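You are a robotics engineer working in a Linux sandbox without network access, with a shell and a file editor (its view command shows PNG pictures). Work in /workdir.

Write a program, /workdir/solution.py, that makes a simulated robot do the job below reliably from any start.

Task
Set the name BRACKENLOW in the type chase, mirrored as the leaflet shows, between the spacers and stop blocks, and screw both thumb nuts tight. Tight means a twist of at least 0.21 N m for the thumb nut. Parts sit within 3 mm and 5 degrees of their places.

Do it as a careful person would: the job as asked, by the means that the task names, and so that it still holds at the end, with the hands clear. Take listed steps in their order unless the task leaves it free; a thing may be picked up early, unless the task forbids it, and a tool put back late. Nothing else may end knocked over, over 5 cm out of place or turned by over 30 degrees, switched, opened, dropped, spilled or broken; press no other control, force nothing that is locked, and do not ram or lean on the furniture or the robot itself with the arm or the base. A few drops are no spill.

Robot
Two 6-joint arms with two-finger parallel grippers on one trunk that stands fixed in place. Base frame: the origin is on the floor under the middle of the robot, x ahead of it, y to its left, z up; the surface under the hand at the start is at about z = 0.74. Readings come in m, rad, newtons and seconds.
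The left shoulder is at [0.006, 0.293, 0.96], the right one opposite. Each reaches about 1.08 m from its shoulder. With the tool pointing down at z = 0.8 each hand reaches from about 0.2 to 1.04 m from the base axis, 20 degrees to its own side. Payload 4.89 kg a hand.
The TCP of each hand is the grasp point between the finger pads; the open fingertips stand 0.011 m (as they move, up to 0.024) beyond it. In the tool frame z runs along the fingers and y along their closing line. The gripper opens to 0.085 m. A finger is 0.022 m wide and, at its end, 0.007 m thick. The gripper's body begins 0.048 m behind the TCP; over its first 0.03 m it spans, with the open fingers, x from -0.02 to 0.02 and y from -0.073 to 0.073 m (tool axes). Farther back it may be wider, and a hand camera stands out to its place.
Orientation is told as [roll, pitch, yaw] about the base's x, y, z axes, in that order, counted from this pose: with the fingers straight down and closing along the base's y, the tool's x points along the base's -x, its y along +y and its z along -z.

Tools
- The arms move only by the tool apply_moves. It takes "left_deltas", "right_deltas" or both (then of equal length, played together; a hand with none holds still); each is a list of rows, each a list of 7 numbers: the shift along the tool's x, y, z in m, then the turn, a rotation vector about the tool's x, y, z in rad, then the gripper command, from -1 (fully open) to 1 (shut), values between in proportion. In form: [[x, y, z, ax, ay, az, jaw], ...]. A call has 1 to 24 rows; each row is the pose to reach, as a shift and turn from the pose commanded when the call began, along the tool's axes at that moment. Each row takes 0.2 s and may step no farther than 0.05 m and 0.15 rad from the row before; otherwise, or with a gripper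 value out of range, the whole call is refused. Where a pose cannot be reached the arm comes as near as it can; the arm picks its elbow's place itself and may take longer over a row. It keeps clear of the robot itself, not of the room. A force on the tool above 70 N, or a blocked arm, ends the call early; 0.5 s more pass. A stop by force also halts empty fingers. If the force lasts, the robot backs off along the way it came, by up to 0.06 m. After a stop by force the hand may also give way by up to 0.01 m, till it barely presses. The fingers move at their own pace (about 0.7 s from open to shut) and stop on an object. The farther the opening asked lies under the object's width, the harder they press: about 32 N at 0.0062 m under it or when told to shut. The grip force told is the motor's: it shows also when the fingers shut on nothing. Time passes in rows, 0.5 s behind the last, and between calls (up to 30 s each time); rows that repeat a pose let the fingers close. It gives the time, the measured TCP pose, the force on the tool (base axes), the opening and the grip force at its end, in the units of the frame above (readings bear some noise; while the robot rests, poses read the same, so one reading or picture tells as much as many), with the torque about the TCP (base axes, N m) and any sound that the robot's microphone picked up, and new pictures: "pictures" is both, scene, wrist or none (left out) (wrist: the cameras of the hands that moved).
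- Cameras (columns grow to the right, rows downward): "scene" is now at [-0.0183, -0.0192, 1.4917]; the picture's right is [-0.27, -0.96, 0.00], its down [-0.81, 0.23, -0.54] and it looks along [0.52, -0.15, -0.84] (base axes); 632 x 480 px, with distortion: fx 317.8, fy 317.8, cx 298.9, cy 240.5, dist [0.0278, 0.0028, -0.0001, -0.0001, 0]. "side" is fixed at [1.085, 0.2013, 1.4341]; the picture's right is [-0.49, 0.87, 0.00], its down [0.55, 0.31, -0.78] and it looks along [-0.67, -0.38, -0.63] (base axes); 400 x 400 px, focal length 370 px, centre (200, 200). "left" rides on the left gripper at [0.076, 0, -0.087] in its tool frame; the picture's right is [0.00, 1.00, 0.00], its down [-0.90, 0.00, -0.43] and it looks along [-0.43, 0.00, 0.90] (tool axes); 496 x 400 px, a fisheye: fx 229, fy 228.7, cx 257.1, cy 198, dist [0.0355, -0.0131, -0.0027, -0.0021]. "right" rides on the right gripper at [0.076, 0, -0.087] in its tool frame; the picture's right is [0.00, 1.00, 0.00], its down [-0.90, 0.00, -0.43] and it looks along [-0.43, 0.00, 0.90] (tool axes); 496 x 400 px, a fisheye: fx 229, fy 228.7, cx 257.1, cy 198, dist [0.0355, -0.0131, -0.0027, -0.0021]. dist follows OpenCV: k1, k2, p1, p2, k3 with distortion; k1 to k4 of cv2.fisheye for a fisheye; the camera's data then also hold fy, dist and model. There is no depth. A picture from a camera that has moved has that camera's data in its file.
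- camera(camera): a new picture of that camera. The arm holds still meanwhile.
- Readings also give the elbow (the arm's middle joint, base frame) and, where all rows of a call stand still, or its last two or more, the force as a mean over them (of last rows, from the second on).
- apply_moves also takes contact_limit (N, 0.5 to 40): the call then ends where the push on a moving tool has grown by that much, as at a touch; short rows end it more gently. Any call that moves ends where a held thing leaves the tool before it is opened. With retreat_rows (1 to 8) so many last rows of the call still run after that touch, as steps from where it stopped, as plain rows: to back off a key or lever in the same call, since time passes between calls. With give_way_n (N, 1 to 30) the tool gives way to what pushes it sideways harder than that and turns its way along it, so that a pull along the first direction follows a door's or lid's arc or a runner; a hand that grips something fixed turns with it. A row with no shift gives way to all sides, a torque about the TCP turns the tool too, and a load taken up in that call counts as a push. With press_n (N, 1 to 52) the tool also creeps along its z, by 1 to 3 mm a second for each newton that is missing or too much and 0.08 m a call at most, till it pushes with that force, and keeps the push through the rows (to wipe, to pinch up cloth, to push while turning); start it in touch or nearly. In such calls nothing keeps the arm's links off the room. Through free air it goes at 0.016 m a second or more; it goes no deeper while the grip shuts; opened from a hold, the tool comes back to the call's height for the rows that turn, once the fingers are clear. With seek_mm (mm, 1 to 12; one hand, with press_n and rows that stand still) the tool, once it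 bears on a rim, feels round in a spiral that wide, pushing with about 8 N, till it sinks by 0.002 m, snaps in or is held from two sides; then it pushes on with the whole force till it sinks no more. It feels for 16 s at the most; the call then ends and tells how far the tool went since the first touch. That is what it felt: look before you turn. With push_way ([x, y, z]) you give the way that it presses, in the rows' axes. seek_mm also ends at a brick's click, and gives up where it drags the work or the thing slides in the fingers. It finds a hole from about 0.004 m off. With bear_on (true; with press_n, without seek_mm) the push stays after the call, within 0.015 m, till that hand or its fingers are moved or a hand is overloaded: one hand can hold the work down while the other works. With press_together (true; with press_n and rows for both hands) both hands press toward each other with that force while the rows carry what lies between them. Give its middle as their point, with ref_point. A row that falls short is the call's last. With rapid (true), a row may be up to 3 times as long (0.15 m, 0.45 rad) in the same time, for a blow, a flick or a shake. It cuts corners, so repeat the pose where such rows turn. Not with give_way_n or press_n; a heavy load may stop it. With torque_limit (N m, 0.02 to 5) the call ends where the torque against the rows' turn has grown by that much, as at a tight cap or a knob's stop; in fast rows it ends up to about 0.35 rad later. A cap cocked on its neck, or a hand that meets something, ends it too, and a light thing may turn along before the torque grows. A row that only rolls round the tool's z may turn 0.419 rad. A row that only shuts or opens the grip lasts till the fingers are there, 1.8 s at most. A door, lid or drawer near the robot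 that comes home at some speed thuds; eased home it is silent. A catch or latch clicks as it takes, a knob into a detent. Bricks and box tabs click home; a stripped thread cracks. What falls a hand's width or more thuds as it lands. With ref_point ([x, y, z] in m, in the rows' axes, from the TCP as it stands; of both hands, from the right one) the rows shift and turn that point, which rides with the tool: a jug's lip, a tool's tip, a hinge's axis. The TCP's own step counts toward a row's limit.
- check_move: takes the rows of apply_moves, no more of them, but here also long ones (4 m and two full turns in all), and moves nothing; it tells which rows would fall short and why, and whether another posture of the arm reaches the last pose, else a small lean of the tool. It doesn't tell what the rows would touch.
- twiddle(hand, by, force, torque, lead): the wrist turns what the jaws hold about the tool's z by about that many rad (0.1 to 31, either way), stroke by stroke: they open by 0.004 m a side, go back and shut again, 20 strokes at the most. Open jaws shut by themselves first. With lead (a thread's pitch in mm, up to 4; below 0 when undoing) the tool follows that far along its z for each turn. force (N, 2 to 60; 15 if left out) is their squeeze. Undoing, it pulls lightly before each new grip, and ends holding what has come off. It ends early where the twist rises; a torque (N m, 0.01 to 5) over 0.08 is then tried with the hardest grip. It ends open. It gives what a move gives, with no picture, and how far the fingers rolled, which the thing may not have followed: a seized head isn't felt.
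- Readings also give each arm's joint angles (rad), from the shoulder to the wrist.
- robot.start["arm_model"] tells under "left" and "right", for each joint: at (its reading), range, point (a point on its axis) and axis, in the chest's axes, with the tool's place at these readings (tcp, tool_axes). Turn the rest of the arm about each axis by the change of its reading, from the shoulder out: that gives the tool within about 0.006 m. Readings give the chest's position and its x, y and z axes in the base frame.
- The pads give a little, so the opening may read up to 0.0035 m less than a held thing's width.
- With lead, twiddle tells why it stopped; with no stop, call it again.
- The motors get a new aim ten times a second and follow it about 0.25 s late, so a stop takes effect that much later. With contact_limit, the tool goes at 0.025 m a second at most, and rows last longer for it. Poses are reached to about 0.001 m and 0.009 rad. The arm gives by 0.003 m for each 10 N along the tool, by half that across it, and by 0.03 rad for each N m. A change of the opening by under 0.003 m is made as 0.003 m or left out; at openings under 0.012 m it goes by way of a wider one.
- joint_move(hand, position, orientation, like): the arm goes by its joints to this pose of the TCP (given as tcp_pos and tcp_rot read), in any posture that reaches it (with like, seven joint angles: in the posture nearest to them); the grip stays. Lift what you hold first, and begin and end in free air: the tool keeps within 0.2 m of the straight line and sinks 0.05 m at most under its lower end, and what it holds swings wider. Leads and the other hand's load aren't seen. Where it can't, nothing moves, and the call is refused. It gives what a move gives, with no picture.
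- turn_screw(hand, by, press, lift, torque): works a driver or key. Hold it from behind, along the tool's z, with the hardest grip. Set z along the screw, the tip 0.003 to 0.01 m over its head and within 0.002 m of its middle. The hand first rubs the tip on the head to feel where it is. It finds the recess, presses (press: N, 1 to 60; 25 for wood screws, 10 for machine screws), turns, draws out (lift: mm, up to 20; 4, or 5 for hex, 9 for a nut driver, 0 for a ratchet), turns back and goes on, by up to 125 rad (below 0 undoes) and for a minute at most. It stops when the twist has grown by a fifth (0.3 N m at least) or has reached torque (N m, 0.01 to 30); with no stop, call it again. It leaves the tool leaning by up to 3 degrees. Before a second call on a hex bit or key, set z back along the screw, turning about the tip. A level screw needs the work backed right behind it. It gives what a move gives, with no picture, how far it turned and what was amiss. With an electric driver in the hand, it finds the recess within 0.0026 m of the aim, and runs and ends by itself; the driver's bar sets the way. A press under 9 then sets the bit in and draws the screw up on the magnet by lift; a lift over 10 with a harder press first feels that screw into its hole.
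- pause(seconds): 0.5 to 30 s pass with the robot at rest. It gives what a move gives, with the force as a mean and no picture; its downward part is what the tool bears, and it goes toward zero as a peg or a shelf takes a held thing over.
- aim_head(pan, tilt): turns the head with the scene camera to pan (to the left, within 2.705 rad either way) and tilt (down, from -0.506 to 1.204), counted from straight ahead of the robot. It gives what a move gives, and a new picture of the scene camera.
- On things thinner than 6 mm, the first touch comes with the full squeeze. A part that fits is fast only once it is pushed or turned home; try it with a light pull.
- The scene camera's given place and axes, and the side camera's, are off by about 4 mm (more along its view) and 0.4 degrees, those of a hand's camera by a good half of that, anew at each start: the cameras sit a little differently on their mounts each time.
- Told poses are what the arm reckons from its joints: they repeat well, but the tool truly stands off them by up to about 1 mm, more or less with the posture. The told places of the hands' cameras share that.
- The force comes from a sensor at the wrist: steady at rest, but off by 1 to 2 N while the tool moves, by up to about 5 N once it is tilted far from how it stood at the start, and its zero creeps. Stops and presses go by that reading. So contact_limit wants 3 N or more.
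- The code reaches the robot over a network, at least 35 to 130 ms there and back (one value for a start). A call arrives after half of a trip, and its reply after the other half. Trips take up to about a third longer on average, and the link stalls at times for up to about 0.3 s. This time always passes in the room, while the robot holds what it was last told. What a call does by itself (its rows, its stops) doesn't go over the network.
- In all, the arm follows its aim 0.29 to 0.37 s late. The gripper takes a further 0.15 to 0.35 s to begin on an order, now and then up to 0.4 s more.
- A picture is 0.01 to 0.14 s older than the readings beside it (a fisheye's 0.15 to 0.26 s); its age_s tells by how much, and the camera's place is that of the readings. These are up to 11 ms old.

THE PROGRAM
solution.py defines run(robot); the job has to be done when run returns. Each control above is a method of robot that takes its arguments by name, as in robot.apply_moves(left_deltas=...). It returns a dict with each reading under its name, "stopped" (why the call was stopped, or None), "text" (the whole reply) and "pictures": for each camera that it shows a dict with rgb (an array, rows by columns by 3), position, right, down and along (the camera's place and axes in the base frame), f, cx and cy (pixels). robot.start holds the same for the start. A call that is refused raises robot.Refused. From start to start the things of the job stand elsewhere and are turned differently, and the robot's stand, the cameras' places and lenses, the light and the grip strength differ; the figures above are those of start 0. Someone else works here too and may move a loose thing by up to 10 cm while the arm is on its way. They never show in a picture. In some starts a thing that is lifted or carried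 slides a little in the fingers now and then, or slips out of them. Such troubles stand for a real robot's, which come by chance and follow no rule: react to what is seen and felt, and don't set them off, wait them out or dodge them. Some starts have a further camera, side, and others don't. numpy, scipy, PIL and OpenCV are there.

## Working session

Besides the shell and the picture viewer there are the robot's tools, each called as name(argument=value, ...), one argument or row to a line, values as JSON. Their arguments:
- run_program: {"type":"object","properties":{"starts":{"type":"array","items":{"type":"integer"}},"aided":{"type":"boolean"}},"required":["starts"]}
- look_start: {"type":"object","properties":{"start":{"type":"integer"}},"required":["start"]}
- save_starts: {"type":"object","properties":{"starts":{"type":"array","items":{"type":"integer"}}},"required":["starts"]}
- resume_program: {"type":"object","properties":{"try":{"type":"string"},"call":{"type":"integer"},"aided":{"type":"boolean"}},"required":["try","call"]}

Start 0 reads:
clock: 0.0
left_tcp_pos: [0.6462, 0.027, 1.0112]
left_tcp_rot: [0.0, 0.0, 0.0]
left_ft_force: [0.0, 0.0, 0.0]
left_wrist_torque: [0.0, 0.0, 0.0]
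left_grip_width: 0.0853
left_grip_force: 0.1
left_joint angles: [0.4, 0.513, 0.0, 1.255, 1.768, 1.571, 0.4]
left_elbow: [0.2489, 0.332, 1.3299]
right_tcp_pos: [0.4713, -0.3792, 0.9879]
right_tcp_rot: [0.0, 0.0, 0.0]
right_ft_force: [0.0, 0.0, 0.0]
right_wrist_torque: [0.0, 0.0, 0.0]
right_grip_width: 0.0853
right_grip_force: 0.1
right_joint angles: [-0.232, -0.169, 0.0, 2.129, 1.96, 1.571, -0.232]
right_elbow: [-0.0082, -0.397, 1.3791]
chest position: [0.0001, 0.0001, 0.96]
chest axes: [[1.0, 0.0004, 0.0], [-0.0004, 1.0, 0.0], [0.0, 0.0, 1.0]]
head pan, tilt: [-0.276, 1.0]
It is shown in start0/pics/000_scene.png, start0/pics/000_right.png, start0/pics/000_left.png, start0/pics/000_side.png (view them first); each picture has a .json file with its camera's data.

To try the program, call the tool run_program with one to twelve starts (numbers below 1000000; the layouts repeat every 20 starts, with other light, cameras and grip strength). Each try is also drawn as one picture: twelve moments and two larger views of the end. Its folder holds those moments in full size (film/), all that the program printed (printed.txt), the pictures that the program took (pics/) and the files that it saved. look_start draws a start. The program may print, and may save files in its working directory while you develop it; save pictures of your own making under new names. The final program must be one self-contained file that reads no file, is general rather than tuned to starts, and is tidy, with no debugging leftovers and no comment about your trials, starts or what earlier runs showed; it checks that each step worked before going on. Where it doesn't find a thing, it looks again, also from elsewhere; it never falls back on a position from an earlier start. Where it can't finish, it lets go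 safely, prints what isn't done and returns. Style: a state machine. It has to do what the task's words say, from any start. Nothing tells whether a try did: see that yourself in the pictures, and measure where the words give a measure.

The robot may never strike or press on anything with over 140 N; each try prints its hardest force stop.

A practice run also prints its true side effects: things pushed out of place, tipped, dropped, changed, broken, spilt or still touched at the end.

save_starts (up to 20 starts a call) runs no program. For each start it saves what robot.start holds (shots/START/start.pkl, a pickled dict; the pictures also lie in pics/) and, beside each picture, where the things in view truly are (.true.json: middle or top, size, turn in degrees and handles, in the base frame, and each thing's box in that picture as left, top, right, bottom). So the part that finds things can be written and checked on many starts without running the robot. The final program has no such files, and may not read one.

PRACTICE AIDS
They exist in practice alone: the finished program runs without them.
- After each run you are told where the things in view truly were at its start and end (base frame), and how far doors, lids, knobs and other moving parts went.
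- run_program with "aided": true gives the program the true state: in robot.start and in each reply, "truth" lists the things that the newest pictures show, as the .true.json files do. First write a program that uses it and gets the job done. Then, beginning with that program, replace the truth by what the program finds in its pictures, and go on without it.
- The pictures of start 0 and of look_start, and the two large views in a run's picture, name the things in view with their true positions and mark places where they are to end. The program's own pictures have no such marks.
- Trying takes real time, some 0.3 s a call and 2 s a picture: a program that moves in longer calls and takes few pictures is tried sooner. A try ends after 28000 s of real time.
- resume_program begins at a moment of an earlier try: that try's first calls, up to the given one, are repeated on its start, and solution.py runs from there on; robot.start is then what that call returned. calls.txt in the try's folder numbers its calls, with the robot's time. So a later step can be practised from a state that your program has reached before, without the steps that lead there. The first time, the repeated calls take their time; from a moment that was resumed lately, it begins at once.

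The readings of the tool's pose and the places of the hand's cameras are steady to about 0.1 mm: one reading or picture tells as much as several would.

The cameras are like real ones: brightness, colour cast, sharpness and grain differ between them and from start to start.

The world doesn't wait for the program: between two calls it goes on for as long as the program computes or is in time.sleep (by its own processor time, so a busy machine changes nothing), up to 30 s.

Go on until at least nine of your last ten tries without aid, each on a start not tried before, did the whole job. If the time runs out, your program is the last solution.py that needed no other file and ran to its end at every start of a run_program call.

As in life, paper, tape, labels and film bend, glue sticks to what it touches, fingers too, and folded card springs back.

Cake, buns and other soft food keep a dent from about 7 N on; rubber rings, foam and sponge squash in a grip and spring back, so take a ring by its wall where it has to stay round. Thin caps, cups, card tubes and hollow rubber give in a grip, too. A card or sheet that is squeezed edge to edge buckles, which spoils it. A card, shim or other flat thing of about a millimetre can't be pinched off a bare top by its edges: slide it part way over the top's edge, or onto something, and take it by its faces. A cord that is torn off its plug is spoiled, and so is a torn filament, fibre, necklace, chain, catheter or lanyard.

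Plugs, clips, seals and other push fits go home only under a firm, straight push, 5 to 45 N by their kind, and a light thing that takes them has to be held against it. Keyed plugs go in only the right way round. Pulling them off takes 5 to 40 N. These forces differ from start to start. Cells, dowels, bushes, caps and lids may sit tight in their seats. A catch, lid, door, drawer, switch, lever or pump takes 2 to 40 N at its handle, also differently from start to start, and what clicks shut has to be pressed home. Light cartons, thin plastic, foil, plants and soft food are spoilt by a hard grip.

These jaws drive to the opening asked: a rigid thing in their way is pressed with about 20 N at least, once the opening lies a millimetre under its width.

```bash
cd /workdir; ls -laR . | head -60; nproc; free -g; python3 -c "import cv2, scipy, numpy; print(cv2.__version__, scipy.__version__, numpy.__version__)"; for f in start0/pics/*.json; do echo $f; cat $f; echo; done
```

```text
.:
total 16
drwxr-xr-x  4 agent agent 4096 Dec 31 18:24 .
drwxr-xr-x 22 root  root  4096 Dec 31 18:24 ..
drwxr-xr-x  2 agent agent 4096 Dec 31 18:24 pics
drwxr-xr-x  3 agent agent 4096 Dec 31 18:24 start0

./pics:
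total 8
drwxr-xr-x 2 agent agent 4096 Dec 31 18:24 .
drwxr-xr-x 4 agent agent 4096 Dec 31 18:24 ..

./start0:
total 12
drwxr-xr-x 3 agent agent 4096 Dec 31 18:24 .
drwxr-xr-x 4 agent agent 4096 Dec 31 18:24 ..
drwxr-xr-x 2 agent agent 4096 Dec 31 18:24 pics

./start0/pics:
total 1308
drwxr-xr-x 2 agent agent   4096 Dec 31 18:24 .
drwxr-xr-x 3 agent agent   4096 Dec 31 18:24 ..
-rw-r--r-- 1 agent agent    274 Jan  1  1970 000_left.json
-rw-r--r-- 1 agent agent 265009 Jan  1  1970 000_left.png
-rw-r--r-- 1 agent agent    274 Jan  1  1970 000_right.json
-rw-r--r-- 1 agent agent 296503 Jan  1  1970 000_right.png
-rw-r--r-- 1 agent agent    280 Jan  1  1970 000_scene.json
-rw-r--r-- 1 agent agent 472573 Jan  1  1970 000_scene.png
-rw-r--r-- 1 agent agent    197 Jan  1  1970 000_side.json
-rw-r--r-- 1 agent agent 270895 Jan  1  1970 000_side.png
2
               total        used        free      shared  buff/cache   available
Mem:               3           0           3           0           0           3
Swap:              0           0           0
4.12.0 1.16.1 2.3.5
start0/pics/000_left.json
{"position": [0.5714, 0.0269, 1.0981], "right": [-0.0001, 1.0, 0.0003], "down": [0.9028, -0.0001, 0.4299], "along": [0.4299, 0.0003, -0.9028], "f": 229.0, "cx": 257.1, "cy": 198.0, "fy": 228.7, "dist": [0.0355, -0.0131, -0.0027, -0.0021], "model": "fisheye", "age_s": 0.221}
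start0/pics/000_right.json
{"position": [0.3959, -0.3793, 1.0752], "right": [0.0002, 1.0, 0.0005], "down": [0.9027, -0.0004, 0.4302], "along": [0.4302, 0.0004, -0.9027], "f": 229.0, "cx": 257.1, "cy": 198.0, "fy": 228.7, "dist": [0.0355, -0.0131, -0.0027, -0.0021], "model": "fisheye", "age_s": 0.193}
start0/pics/000_scene.json
{"position": [-0.0183, -0.0192, 1.4917], "right": [-0.2726, -0.9621, 0.0], "down": [-0.8098, 0.2295, -0.5399], "along": [0.5195, -0.1472, -0.8417], "f": 317.8, "cx": 298.9, "cy": 240.5, "fy": 317.8, "dist": [0.0278, 0.0028, -0.0001, -0.0001, 0], "model": "radial", "age_s": 0.016}
start0/pics/000_side.json
{"position": [1.085, 0.2013, 1.4341], "right": [-0.4933, 0.8698, 0.0], "down": [0.5488, 0.3113, -0.7758], "along": [-0.6748, -0.3827, -0.6309], "f": 370.1, "cx": 200.0, "cy": 200.0, "age_s": 0.025}
```

View /workdir/start0/pics/000_scene.png

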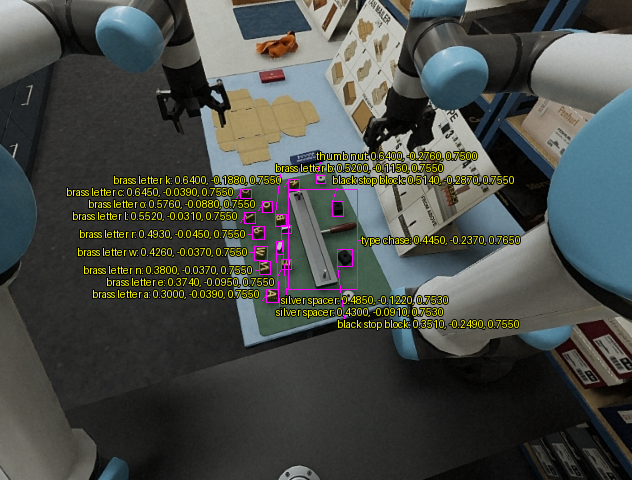

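View /workdir/start0/pics/000_right.png

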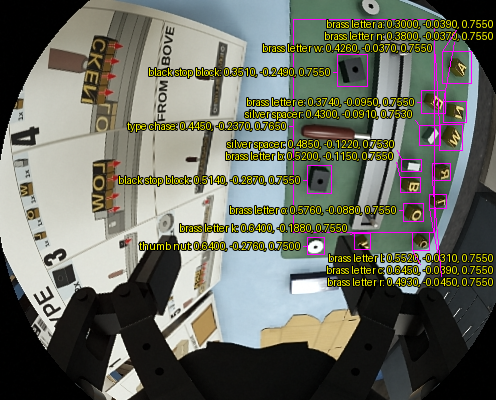

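View /workdir/start0/pics/000_left.png

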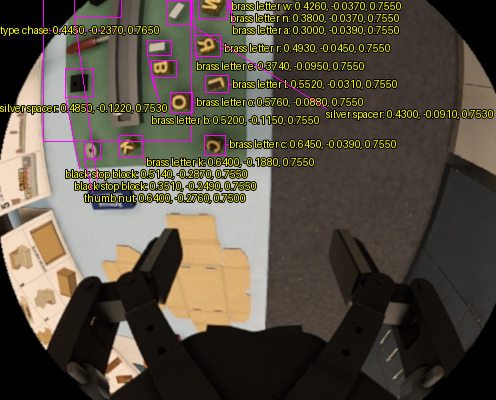

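View /workdir/start0/pics/000_side.png

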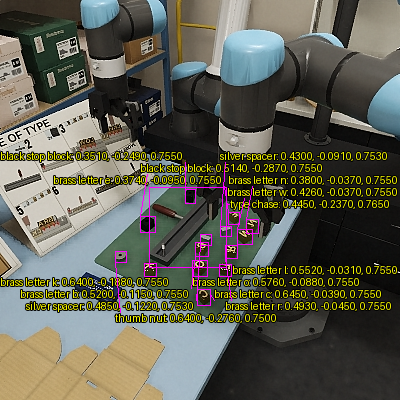

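save_starts(
  starts=[0,1,2,3,4,5,6,7,8,9,10,11,12,13,14,15,16,17,18,19],
)

```text
shots/0: start.pkl, pics/000_scene.true.json, pics/000_right.true.json, pics/000_left.true.json, pics/000_side.true.json
shots/1: start.pkl, pics/000_scene.true.json, pics/000_right.true.json, pics/000_left.true.json, pics/000_side.true.json
shots/2: start.pkl, pics/000_scene.true.json, pics/000_right.true.json, pics/000_left.true.json, pics/000_side.true.json
shots/3: start.pkl, pics/000_scene.true.json, pics/000_right.true.json, pics/000_left.true.json, pics/000_side.true.json
shots/4: start.pkl, pics/000_scene.true.json, pics/000_right.true.json, pics/000_left.true.json, pics/000_side.true.json
shots/5: start.pkl, pics/000_scene.true.json, pics/000_right.true.json, pics/000_left.true.json, pics/000_side.true.json
shots/6: start.pkl, pics/000_scene.true.json, pics/000_right.true.json, pics/000_left.true.json, pics/000_side.true.json
shots/7: start.pkl, pics/000_scene.true.json, pics/000_right.true.json, pics/000_left.true.json, pics/000_side.true.json
shots/8: start.pkl, pics/000_scene.true.json, pics/000_right.true.json, pics/000_left.true.json, pics/000_side.true.json
shots/9: start.pkl, pics/000_scene.true.json, pics/000_right.true.json, pics/000_left.true.json, pics/000_side.true.json
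shots/10: start.pkl, pics/000_scene.true.json, pics/000_right.true.json, pics/000_left.true.json, pics/000_side.true.json
shots/11: start.pkl, pics/000_scene.true.json, pics/000_right.true.json, pics/000_left.true.json, pics/000_side.true.json
shots/12: start.pkl, pics/000_scene.true.json, pics/000_right.true.json, pics/000_left.true.json, pics/000_side.true.json
shots/13: start.pkl, pics/000_scene.true.json, pics/000_right.true.json, pics/000_left.true.json, pics/000_side.true.json
shots/14: start.pkl, pics/000_scene.true.json, pics/000_right.true.json, pics/000_left.true.json, pics/000_side.true.json
shots/15: start.pkl, pics/000_scene.true.json, pics/000_right.true.json, pics/000_left.true.json, pics/000_side.true.json
shots/16: start.pkl, pics/000_scene.true.json, pics/000_right.true.json, pics/000_left.true.json, pics/000_side.true.json
shots/17: start.pkl, pics/000_scene.true.json, pics/000_right.true.json, pics/000_left.true.json, pics/000_side.true.json
shots/18: start.pkl, pics/000_scene.true.json, pics/000_right.true.json, pics/000_left.true.json, pics/000_side.true.json
shots/19: start.pkl, pics/000_scene.true.json, pics/000_right.true.json, pics/000_left.true.json, pics/000_side.true.json
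```

```bash
cd /workdir; ls shots/0 shots/0/pics; cat shots/0/pics/000_scene.true.json; echo; python3 -c "
import pickle
s=pickle.load(open('shots/0/start.pkl','rb'))
for k,v in s.items():
    if k=='pictures':
        for c,p in v.items():
            print(c,{a:(b.shape if hasattr(b,'shape') else b) for a,b in p.items()})
    else: print(k,':',v)
"
```

```text
shots/0:
pics
start.pkl

shots/0/pics:
000_left.json
000_left.png
000_left.true.json
000_right.json
000_right.png
000_right.true.json
000_scene.json
000_scene.png
000_scene.true.json
000_side.json
000_side.png
000_side.true.json
{"time_s": 0.0, "things": [{"name": "type chase", "centre": [0.445, -0.237, 0.765], "size": [0.315, 0.162, 0.045], "yaw": 178.0, "tilt": 0, "foot_top_z": [0.743, 0.788], "box": [288, 189, 357, 289]}, {"name": "brass letter w", "centre": [0.426, -0.037, 0.755], "size": [0.028, 0.025, 0.023], "yaw": 154.0, "tilt": 0, "foot_top_z": [0.743, 0.766], "box": [254, 246, 267, 260]}, {"name": "brass letter o", "centre": [0.576, -0.088, 0.755], "size": [0.024, 0.025, 0.023], "yaw": 174.0, "tilt": 0, "foot_top_z": [0.743, 0.766], "box": [262, 201, 272, 212]}, {"name": "brass letter l", "centre": [0.552, -0.031, 0.755], "size": [0.016, 0.025, 0.023], "yaw": -164.0, "tilt": 0, "foot_top_z": [0.743, 0.766], "box": [244, 212, 255, 223]}, {"name": "brass letter n", "centre": [0.38, -0.037, 0.755], "size": [0.023, 0.025, 0.023], "yaw": -180.0, "tilt": 0, "foot_top_z": [0.743, 0.766], "box": [259, 261, 270, 274]}, {"name": "brass letter e", "centre": [0.374, -0.095, 0.755], "size": [0.017, 0.025, 0.023], "yaw": 160.0, "tilt": 0, "foot_top_z": [0.743, 0.766], "box": [281, 259, 291, 269]}, {"name": "brass letter k", "centre": [0.64, -0.188, 0.755], "size": [0.021, 0.025, 0.023], "yaw": -153.0, "tilt": 0, "foot_top_z":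 [0.743, 0.766], "box": [288, 179, 299, 190]}, {"name": "brass letter c", "centre": [0.645, -0.039, 0.755], "size": [0.018, 0.025, 0.023], "yaw": 157.0, "tilt": 0, "foot_top_z": [0.743, 0.766], "box": [240, 189, 251, 198]}, {"name": "brass letter a", "centre": [0.3, -0.039, 0.755], "size": [0.022, 0.025, 0.023], "yaw": 158.0, "tilt": 0, "foot_top_z": [0.743, 0.766], "box": [266, 289, 278, 302]}, {"name": "brass letter r", "centre": [0.493, -0.045, 0.755], "size": [0.02, 0.025, 0.023], "yaw": 14.0, "tilt": 0, "foot_top_z": [0.743, 0.766], "box": [252, 226, 264, 239]}, {"name": "brass letter b", "centre": [0.52, -0.115, 0.755], "size": [0.019, 0.025, 0.023], "yaw": -179.0, "tilt": 0, "foot_top_z": [0.743, 0.766], "box": [275, 214, 286, 226]}, {"name": "silver spacer", "centre": [0.485, -0.122, 0.753], "size": [0.012, 0.025, 0.02], "yaw": -2.0, "tilt": 0, "foot_top_z": [0.743, 0.762], "box": [281, 225, 291, 233]}, {"name": "black stop block", "centre": [0.514, -0.287, 0.755], "size": [0.032, 0.025, 0.024], "yaw": 173.0, "tilt": 0, "foot_top_z": [0.743, 0.767], "box": [332, 201, 343, 216]}, {"name": "silver spacer", "centre": [0.43, -0.091, 0.753], "size": [0.012, 0.025, 0.02], "yaw": 55.0, "tilt": 0, "foot_top_z": [0.743, 0.762], "box": [276, 241, 283, 254]}, {"name": "black stop block", "centre": [0.351, -0.249, 0.755], "size": [0.032, 0.025, 0.024], "yaw": -162.0, "tilt": 0, "foot_top_z": [0.743, 0.767], "box": [337, 249, 352, 266]}, {"name": "thumb nut", "centre": [0.64, -0.276, 0.75], "size": [0.028, 0.028, 0.015], "yaw": 161.0, "tilt": 0, "foot_top_z": [0.743, 0.758], "box": [316, 175, 325, 183]}]}
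stopped : None
text : clock: 0.0
left_tcp_pos: [0.6462, 0.027, 1.0112]
left_tcp_rot: [0.0, 0.0, 0.0]
left_ft_force: [0.0, 0.0, 0.0]
left_wrist_torque: [0.0, 0.0, 0.0]
left_grip_width: 0.0853
left_grip_force: 0.1
left_joint angles: [0.4, 0.513, 0.0, 1.255, 1.768, 1.571, 0.4]
left_elbow: [0.2489, 0.332, 1.3299]
right_tcp_pos: [0.4713, -0.3792, 0.9879]
right_tcp_rot: [0.0, 0.0, 0.0]
right_ft_force: [0.0, 0.0, 0.0]
right_wrist_torque: [0.0, 0.0, 0.0]
right_grip_width: 0.0853
right_grip_force: 0.1
right_joint angles: [-0.232, -0.169, 0.0, 2.129, 1.96, 1.571, -0.232]
right_elbow: [-0.0082, -0.397, 1.3791]
chest position: [0.0001, 0.0001, 0.96]
chest axes: [[1.0, 0.0004, 0.0], [-0.0004, 1.0, 0.0], [0.0, 0.0, 1.0]]
head pan, tilt: [-0.276, 1.0]
clock : 0.0
left_tcp_pos : [0.6462, 0.027, 1.0112]
left_tcp_rot : [0.0, 0.0, 0.0]
left_ft_force : [0.0, 0.0, 0.0]
left_wrist_torque : [0.0, 0.0, 0.0]
left_grip_width : 0.0853
left_grip_force : 0.1
left_joint angles : [0.4, 0.513, 0.0, 1.255, 1.768, 1.571, 0.4]
left_elbow : [0.2489, 0.332, 1.3299]
right_tcp_pos : [0.4713, -0.3792, 0.9879]
right_tcp_rot : [0.0, 0.0, 0.0]
right_ft_force : [0.0, 0.0, 0.0]
right_wrist_torque : [0.0, 0.0, 0.0]
right_grip_width : 0.0853
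right_grip_force : 0.1
right_joint angles : [-0.232, -0.169, 0.0, 2.129, 1.96, 1.571, -0.232]
right_elbow : [-0.0082, -0.397, 1.3791]
chest position : [0.0001, 0.0001, 0.96]
chest axes : [[1.0, 0.0004, 0.0], [-0.0004, 1.0, 0.0], [0.0, 0.0, 1.0]]
head pan, tilt : [-0.276, 1.0]
scene {'position': (3,), 'right': (3,), 'down': (3,), 'along': (3,), 'f': 317.8, 'cx': 298.9, 'cy': 240.5, 'fy': 317.8, 'dist': (5,), 'model': 'radial', 'age_s': 0.016, 'rgb': (480, 632, 3)}
right {'position': (3,), 'right': (3,), 'down': (3,), 'along': (3,), 'f': 229.0, 'cx': 257.1, 'cy': 198.0, 'fy': 228.7, 'dist': (4,), 'model': 'fisheye', 'age_s': 0.193, 'rgb': (400, 496, 3)}
left {'position': (3,), 'right': (3,), 'down': (3,), 'along': (3,), 'f': 229.0, 'cx': 257.1, 'cy': 198.0, 'fy': 228.7, 'dist': (4,), 'model': 'fisheye', 'age_s': 0.221, 'rgb': (400, 496, 3)}
side {'position': (3,), 'right': (3,), 'down': (3,), 'along': (3,), 'f': 370.1, 'cx': 200.0, 'cy': 200.0, 'age_s': 0.025, 'rgb': (400, 400, 3)}
arm_model : {'left': {'at': [0.39968, 0.51348, 0.0, 1.25524, 1.76889, 1.57062, 0.39968], 'range': [[-2.96706, 2.96706], [-1.65806, 1.95477], [0.0, 0.0], [0.03491, 2.86234], [-1.15192, 4.76475], [-2.96706, 2.96706], [-3.05433, 3.05433]], 'point': [[0.06, 0.42, 0.0], [0.0063, 0.2929, 0.0], [0.0063, 0.2929, 0.0], [0.2496, 0.3323, 0.3702], [0.6036, 0.1827, 0.2931], [0.5542, 0.0657, 0.2931], [0.6463, 0.0268, 0.1931]], 'axis': [[0.0, 0.0, -1.0], [0.3892, 0.9212, 0.0], [0.0, 0.0, 0.0], [0.3892, 0.9212, 0.0], [-0.3892, -0.9212, 0.0], [0.9212, -0.3892, 0.0002], [-0.0001, 0.0003, 1.0]], 'slides': [False, False, False, False, False, False, False], 'tcp': [0.6464, 0.0268, 0.0511], 'tool_axes': [[-1.0, 0.0, -0.0001], [0.0, 1.0, -0.0003], [0.0001, -0.0003, -1.0]]}, 'right': {'at': [-0.23178, -0.16982, 0.0, 2.13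, 1.96035, 1.5708, -0.23178], 'range': [[-2.96706, 2.96706], [-1.65806, 1.95477], [0.0, 0.0], [0.03491, 2.86234], [-1.15192, 4.76475], [-2.96706, 2.96706], [-3.05433, 3.05433]], 'point': [[0.06, -0.42, 0.0], [0.0917, -0.2857, 0.0], [0.0917, -0.2857, 0.0], [-0.0083, -0.3967, 0.4189], [0.3446, -0.48, 0.2701], [0.3738, -0.3564, 0.2701], [0.4712, -0.3794, 0.1701]], 'axis': [[0.0, 0.0, 1.0], [0.2297, 0.9733, 0.0], [0.0, 0.0, 0.0], [0.2297, 0.9733, 0.0], [-0.2297, -0.9733, 0.0], [-0.9733, 0.2297, -0.0002], [0.0002, 0.0, -1.0]], 'slides': [False, False, False, False, False, False, False], 'tcp': [0.4712, -0.3794, 0.028], 'tool_axes': [[-1.0, -0.0001, -0.0002], [-0.0001, 1.0, 0.0], [0.0002, 0.0, -1.0]]}}
```

```bash
cd /workdir; mkdir -p v; python3 -c "
import pickle,cv2,numpy as np
for k in range(4):
    ims=[]
    for i in range(k*5,k*5+5):
        s=pickle.load(open(f'shots/{i}/start.pkl','rb'))
        ims.append(s['pictures']['scene']['rgb'])
        print(i,s['left_tcp_pos'],s['right_tcp_pos'],s['head pan, tilt'],s['chest position'],s['chest axes'][0],{c:p['rgb'].shape for c,p in s['pictures'].items()},s['pictures']['scene']['f'],s['pictures']['right']['f'])
ims=[]
for i in range(20):
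    s=pickle.load(open(f'shots/{i}/start.pkl','rb'))
    ims.append(cv2.resize(s['pictures']['scene']['rgb'],(632,480)))
for k in range(0,20,6):
    g=(ims[k:k+6]+[np.zeros_like(ims[0])]*6)[:6]
    cv2.imwrite(f'v/scenes{k}.png',np.vstack([np.hstack(g[:3]),np.hstack(g[3:])])[...,::-1])
s=pickle.load(open(f'shots/0/start.pkl','rb'))
cv2.imwrite('v/r0.png',cv2.resize(s['pictures']['right']['rgb'],None,fx=3,fy=3,interpolation=cv2.INTER_CUBIC)[...,::-1])
"
```

```text
0 [0.6462, 0.027, 1.0112] [0.4713, -0.3792, 0.9879] [-0.276, 1.0] [0.0001, 0.0001, 0.96] [1.0, 0.0004, 0.0] {'scene': (480, 632, 3), 'right': (400, 496, 3), 'left': (400, 496, 3), 'side': (400, 400, 3)} 317.8 229.0
1 [0.6434, 0.0669, 1.009] [0.6434, -0.4636, 1.0615] [-0.229, 1.005] [-0.0001, -0.0001, 0.96] [1.0, 0.0004, 0.0] {'scene': (480, 632, 3), 'right': (400, 496, 3), 'left': (400, 496, 3), 'side': (400, 400, 3)} 308.8 229.0
2 [0.5546, 0.081, 1.0278] [0.6207, -0.4486, 1.0226] [-0.358, 0.997] [-0.0001, 0.0002, 0.9601] [1.0, 0.0004, 0.0] {'scene': (480, 632, 3), 'right': (400, 496, 3), 'left': (400, 496, 3), 'side': (400, 400, 3)} 333.7 229.0
3 [0.5583, -0.0485, 1.0795] [0.4077, -0.4962, 1.0262] [-0.396, 0.979] [-0.0001, -0.0, 0.9598] [1.0, 0.0004, 0.0] {'scene': (480, 632, 3), 'right': (400, 496, 3), 'left': (400, 496, 3), 'side': (400, 400, 3)} 313.7 229.0
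4 [0.5605, -0.002, 1.0668] [0.5046, -0.4839, 1.0881] [-0.246, 1.018] [-0.0002, 0.0001, 0.96] [1.0, 0.0004, 0.0] {'scene': (480, 632, 3), 'right': (400, 496, 3), 'left': (400, 496, 3), 'side': (400, 400, 3)} 318.7 229.0
5 [0.559, 0.0363, 1.0672] [0.4972, -0.4959, 1.0507] [-0.271, 1.009] [-0.0001, -0.0001, 0.9599] [1.0, 0.0004, 0.0] {'scene': (480, 632, 3), 'right': (400, 496, 3), 'left': (400, 496, 3), 'side': (400, 400, 3)} 321.0 229.0
6 [0.5585, 0.0427, 1.0306] [0.5678, -0.5112, 1.0579] [-0.508, 0.995] [-0.0001, -0.0001, 0.9601] [1.0, 0.0004, 0.0] {'scene': (480, 632, 3), 'right': (400, 496, 3), 'left': (400, 496, 3), 'side': (400, 400, 3)} 244.2 229.0
7 [0.6205, 0.1212, 0.9964] [0.4451, -0.3403, 0.9825] [-0.363, 1.004] [0.0, 0.0001, 0.9601] [1.0, 0.0004, 0.0] {'scene': (480, 632, 3), 'right': (400, 496, 3), 'left': (400, 496, 3), 'side': (400, 400, 3)} 320.3 229.0
8 [0.5593, 0.0327, 1.0384] [0.4872, -0.4816, 0.9947] [-0.417, 0.97] [-0.0001, 0.0, 0.9601] [1.0, 0.0004, 0.0] {'scene': (480, 632, 3), 'right': (400, 496, 3), 'left': (400, 496, 3), 'side': (400, 400, 3)} 265.1 229.0
9 [0.6561, 0.0892, 1.0141] [0.5301, -0.3746, 1.081] [-0.201, 1.023] [-0.0001, 0.0001, 0.9598] [1.0, 0.0004, 0.0] {'scene': (480, 632, 3), 'right': (400, 496, 3), 'left': (400, 496, 3), 'side': (400, 400, 3)} 254.8 229.0
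10 [0.6211, 0.0848, 1.0248] [0.4735, -0.4414, 1.0352] [-0.23, 1.014] [-0.0, -0.0, 0.96] [1.0, 0.0004, 0.0] {'scene': (480, 632, 3), 'right': (400, 496, 3), 'left': (400, 496, 3), 'side': (400, 400, 3)} 326.8 229.0
11 [0.5572, 0.0613, 1.0397] [0.5637, -0.3978, 0.9995] [-0.595, 1.082] [-0.0001, 0.0001, 0.9599] [1.0, 0.0, 0.0] {'scene': (480, 632, 3), 'right': (400, 496, 3), 'left': (400, 496, 3), 'side': (400, 400, 3)} 315.5 229.0
12 [0.5548, 0.0778, 1.0669] [0.5032, -0.4615, 0.9946] [-0.326, 1.007] [0.0, -0.0, 0.9602] [1.0, 0.0004, 0.0] {'scene': (480, 632, 3), 'right': (400, 496, 3), 'left': (400, 496, 3), 'side': (400, 400, 3)} 296.5 229.0
13 [0.5602, 0.0064, 1.0444] [0.505, -0.3834, 1.0526] [-0.468, 1.004] [-0.0, 0.0, 0.96] [1.0, 0.0004, 0.0] {'scene': (480, 632, 3), 'right': (400, 496, 3), 'left': (400, 496, 3), 'side': (400, 400, 3)} 247.8 229.0
14 [0.5522, 0.0961, 1.0109] [0.5827, -0.4571, 1.087] [-0.171, 0.89] [-0.0001, 0.0001, 0.9599] [1.0, 0.0004, 0.0] {'scene': (480, 632, 3), 'right': (400, 496, 3), 'left': (400, 496, 3), 'side': (400, 400, 3)} 337.9 229.0
15 [0.5559, 0.0735, 1.038] [0.5621, -0.545, 0.9909] [-0.414, 1.021] [0.0, -0.0, 0.9599] [1.0, 0.0004, 0.0] {'scene': (480, 632, 3), 'right': (400, 496, 3), 'left': (400, 496, 3), 'side': (400, 400, 3)} 300.1 229.0
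16 [0.5962, 0.1077, 1.0222] [0.5148, -0.4232, 1.0401] [-0.483, 1.025] [0.0, 0.0, 0.96] [1.0, 0.0004, 0.0] {'scene': (480, 632, 3), 'right': (400, 496, 3), 'left': (400, 496, 3), 'side': (400, 400, 3)} 277.9 229.0
17 [0.5568, 0.0626, 1.0659] [0.5446, -0.4644, 1.0459] [-0.187, 0.915] [0.0001, 0.0001, 0.96] [1.0, 0.0004, 0.0] {'scene': (480, 632, 3), 'right': (400, 496, 3), 'left': (400, 496, 3), 'side': (400, 400, 3)} 329.4 229.0
18 [0.5551, 0.0759, 1.0439] [0.5394, -0.4187, 1.0764] [-0.34, 0.983] [0.0001, 0.0, 0.96] [1.0, 0.0, 0.0] {'scene': (480, 632, 3), 'right': (400, 496, 3), 'left': (400, 496, 3), 'side': (400, 400, 3)} 293.0 229.0
19 [0.553, 0.0889, 1.0886] [0.5639, -0.5116, 1.048] [-0.382, 1.007] [-0.0, 0.0002, 0.9601] [1.0, 0.0004, 0.0] {'scene': (480, 632, 3), 'right': (400, 496, 3), 'left': (400, 496, 3), 'side': (400, 400, 3)} 318.9 229.0
```

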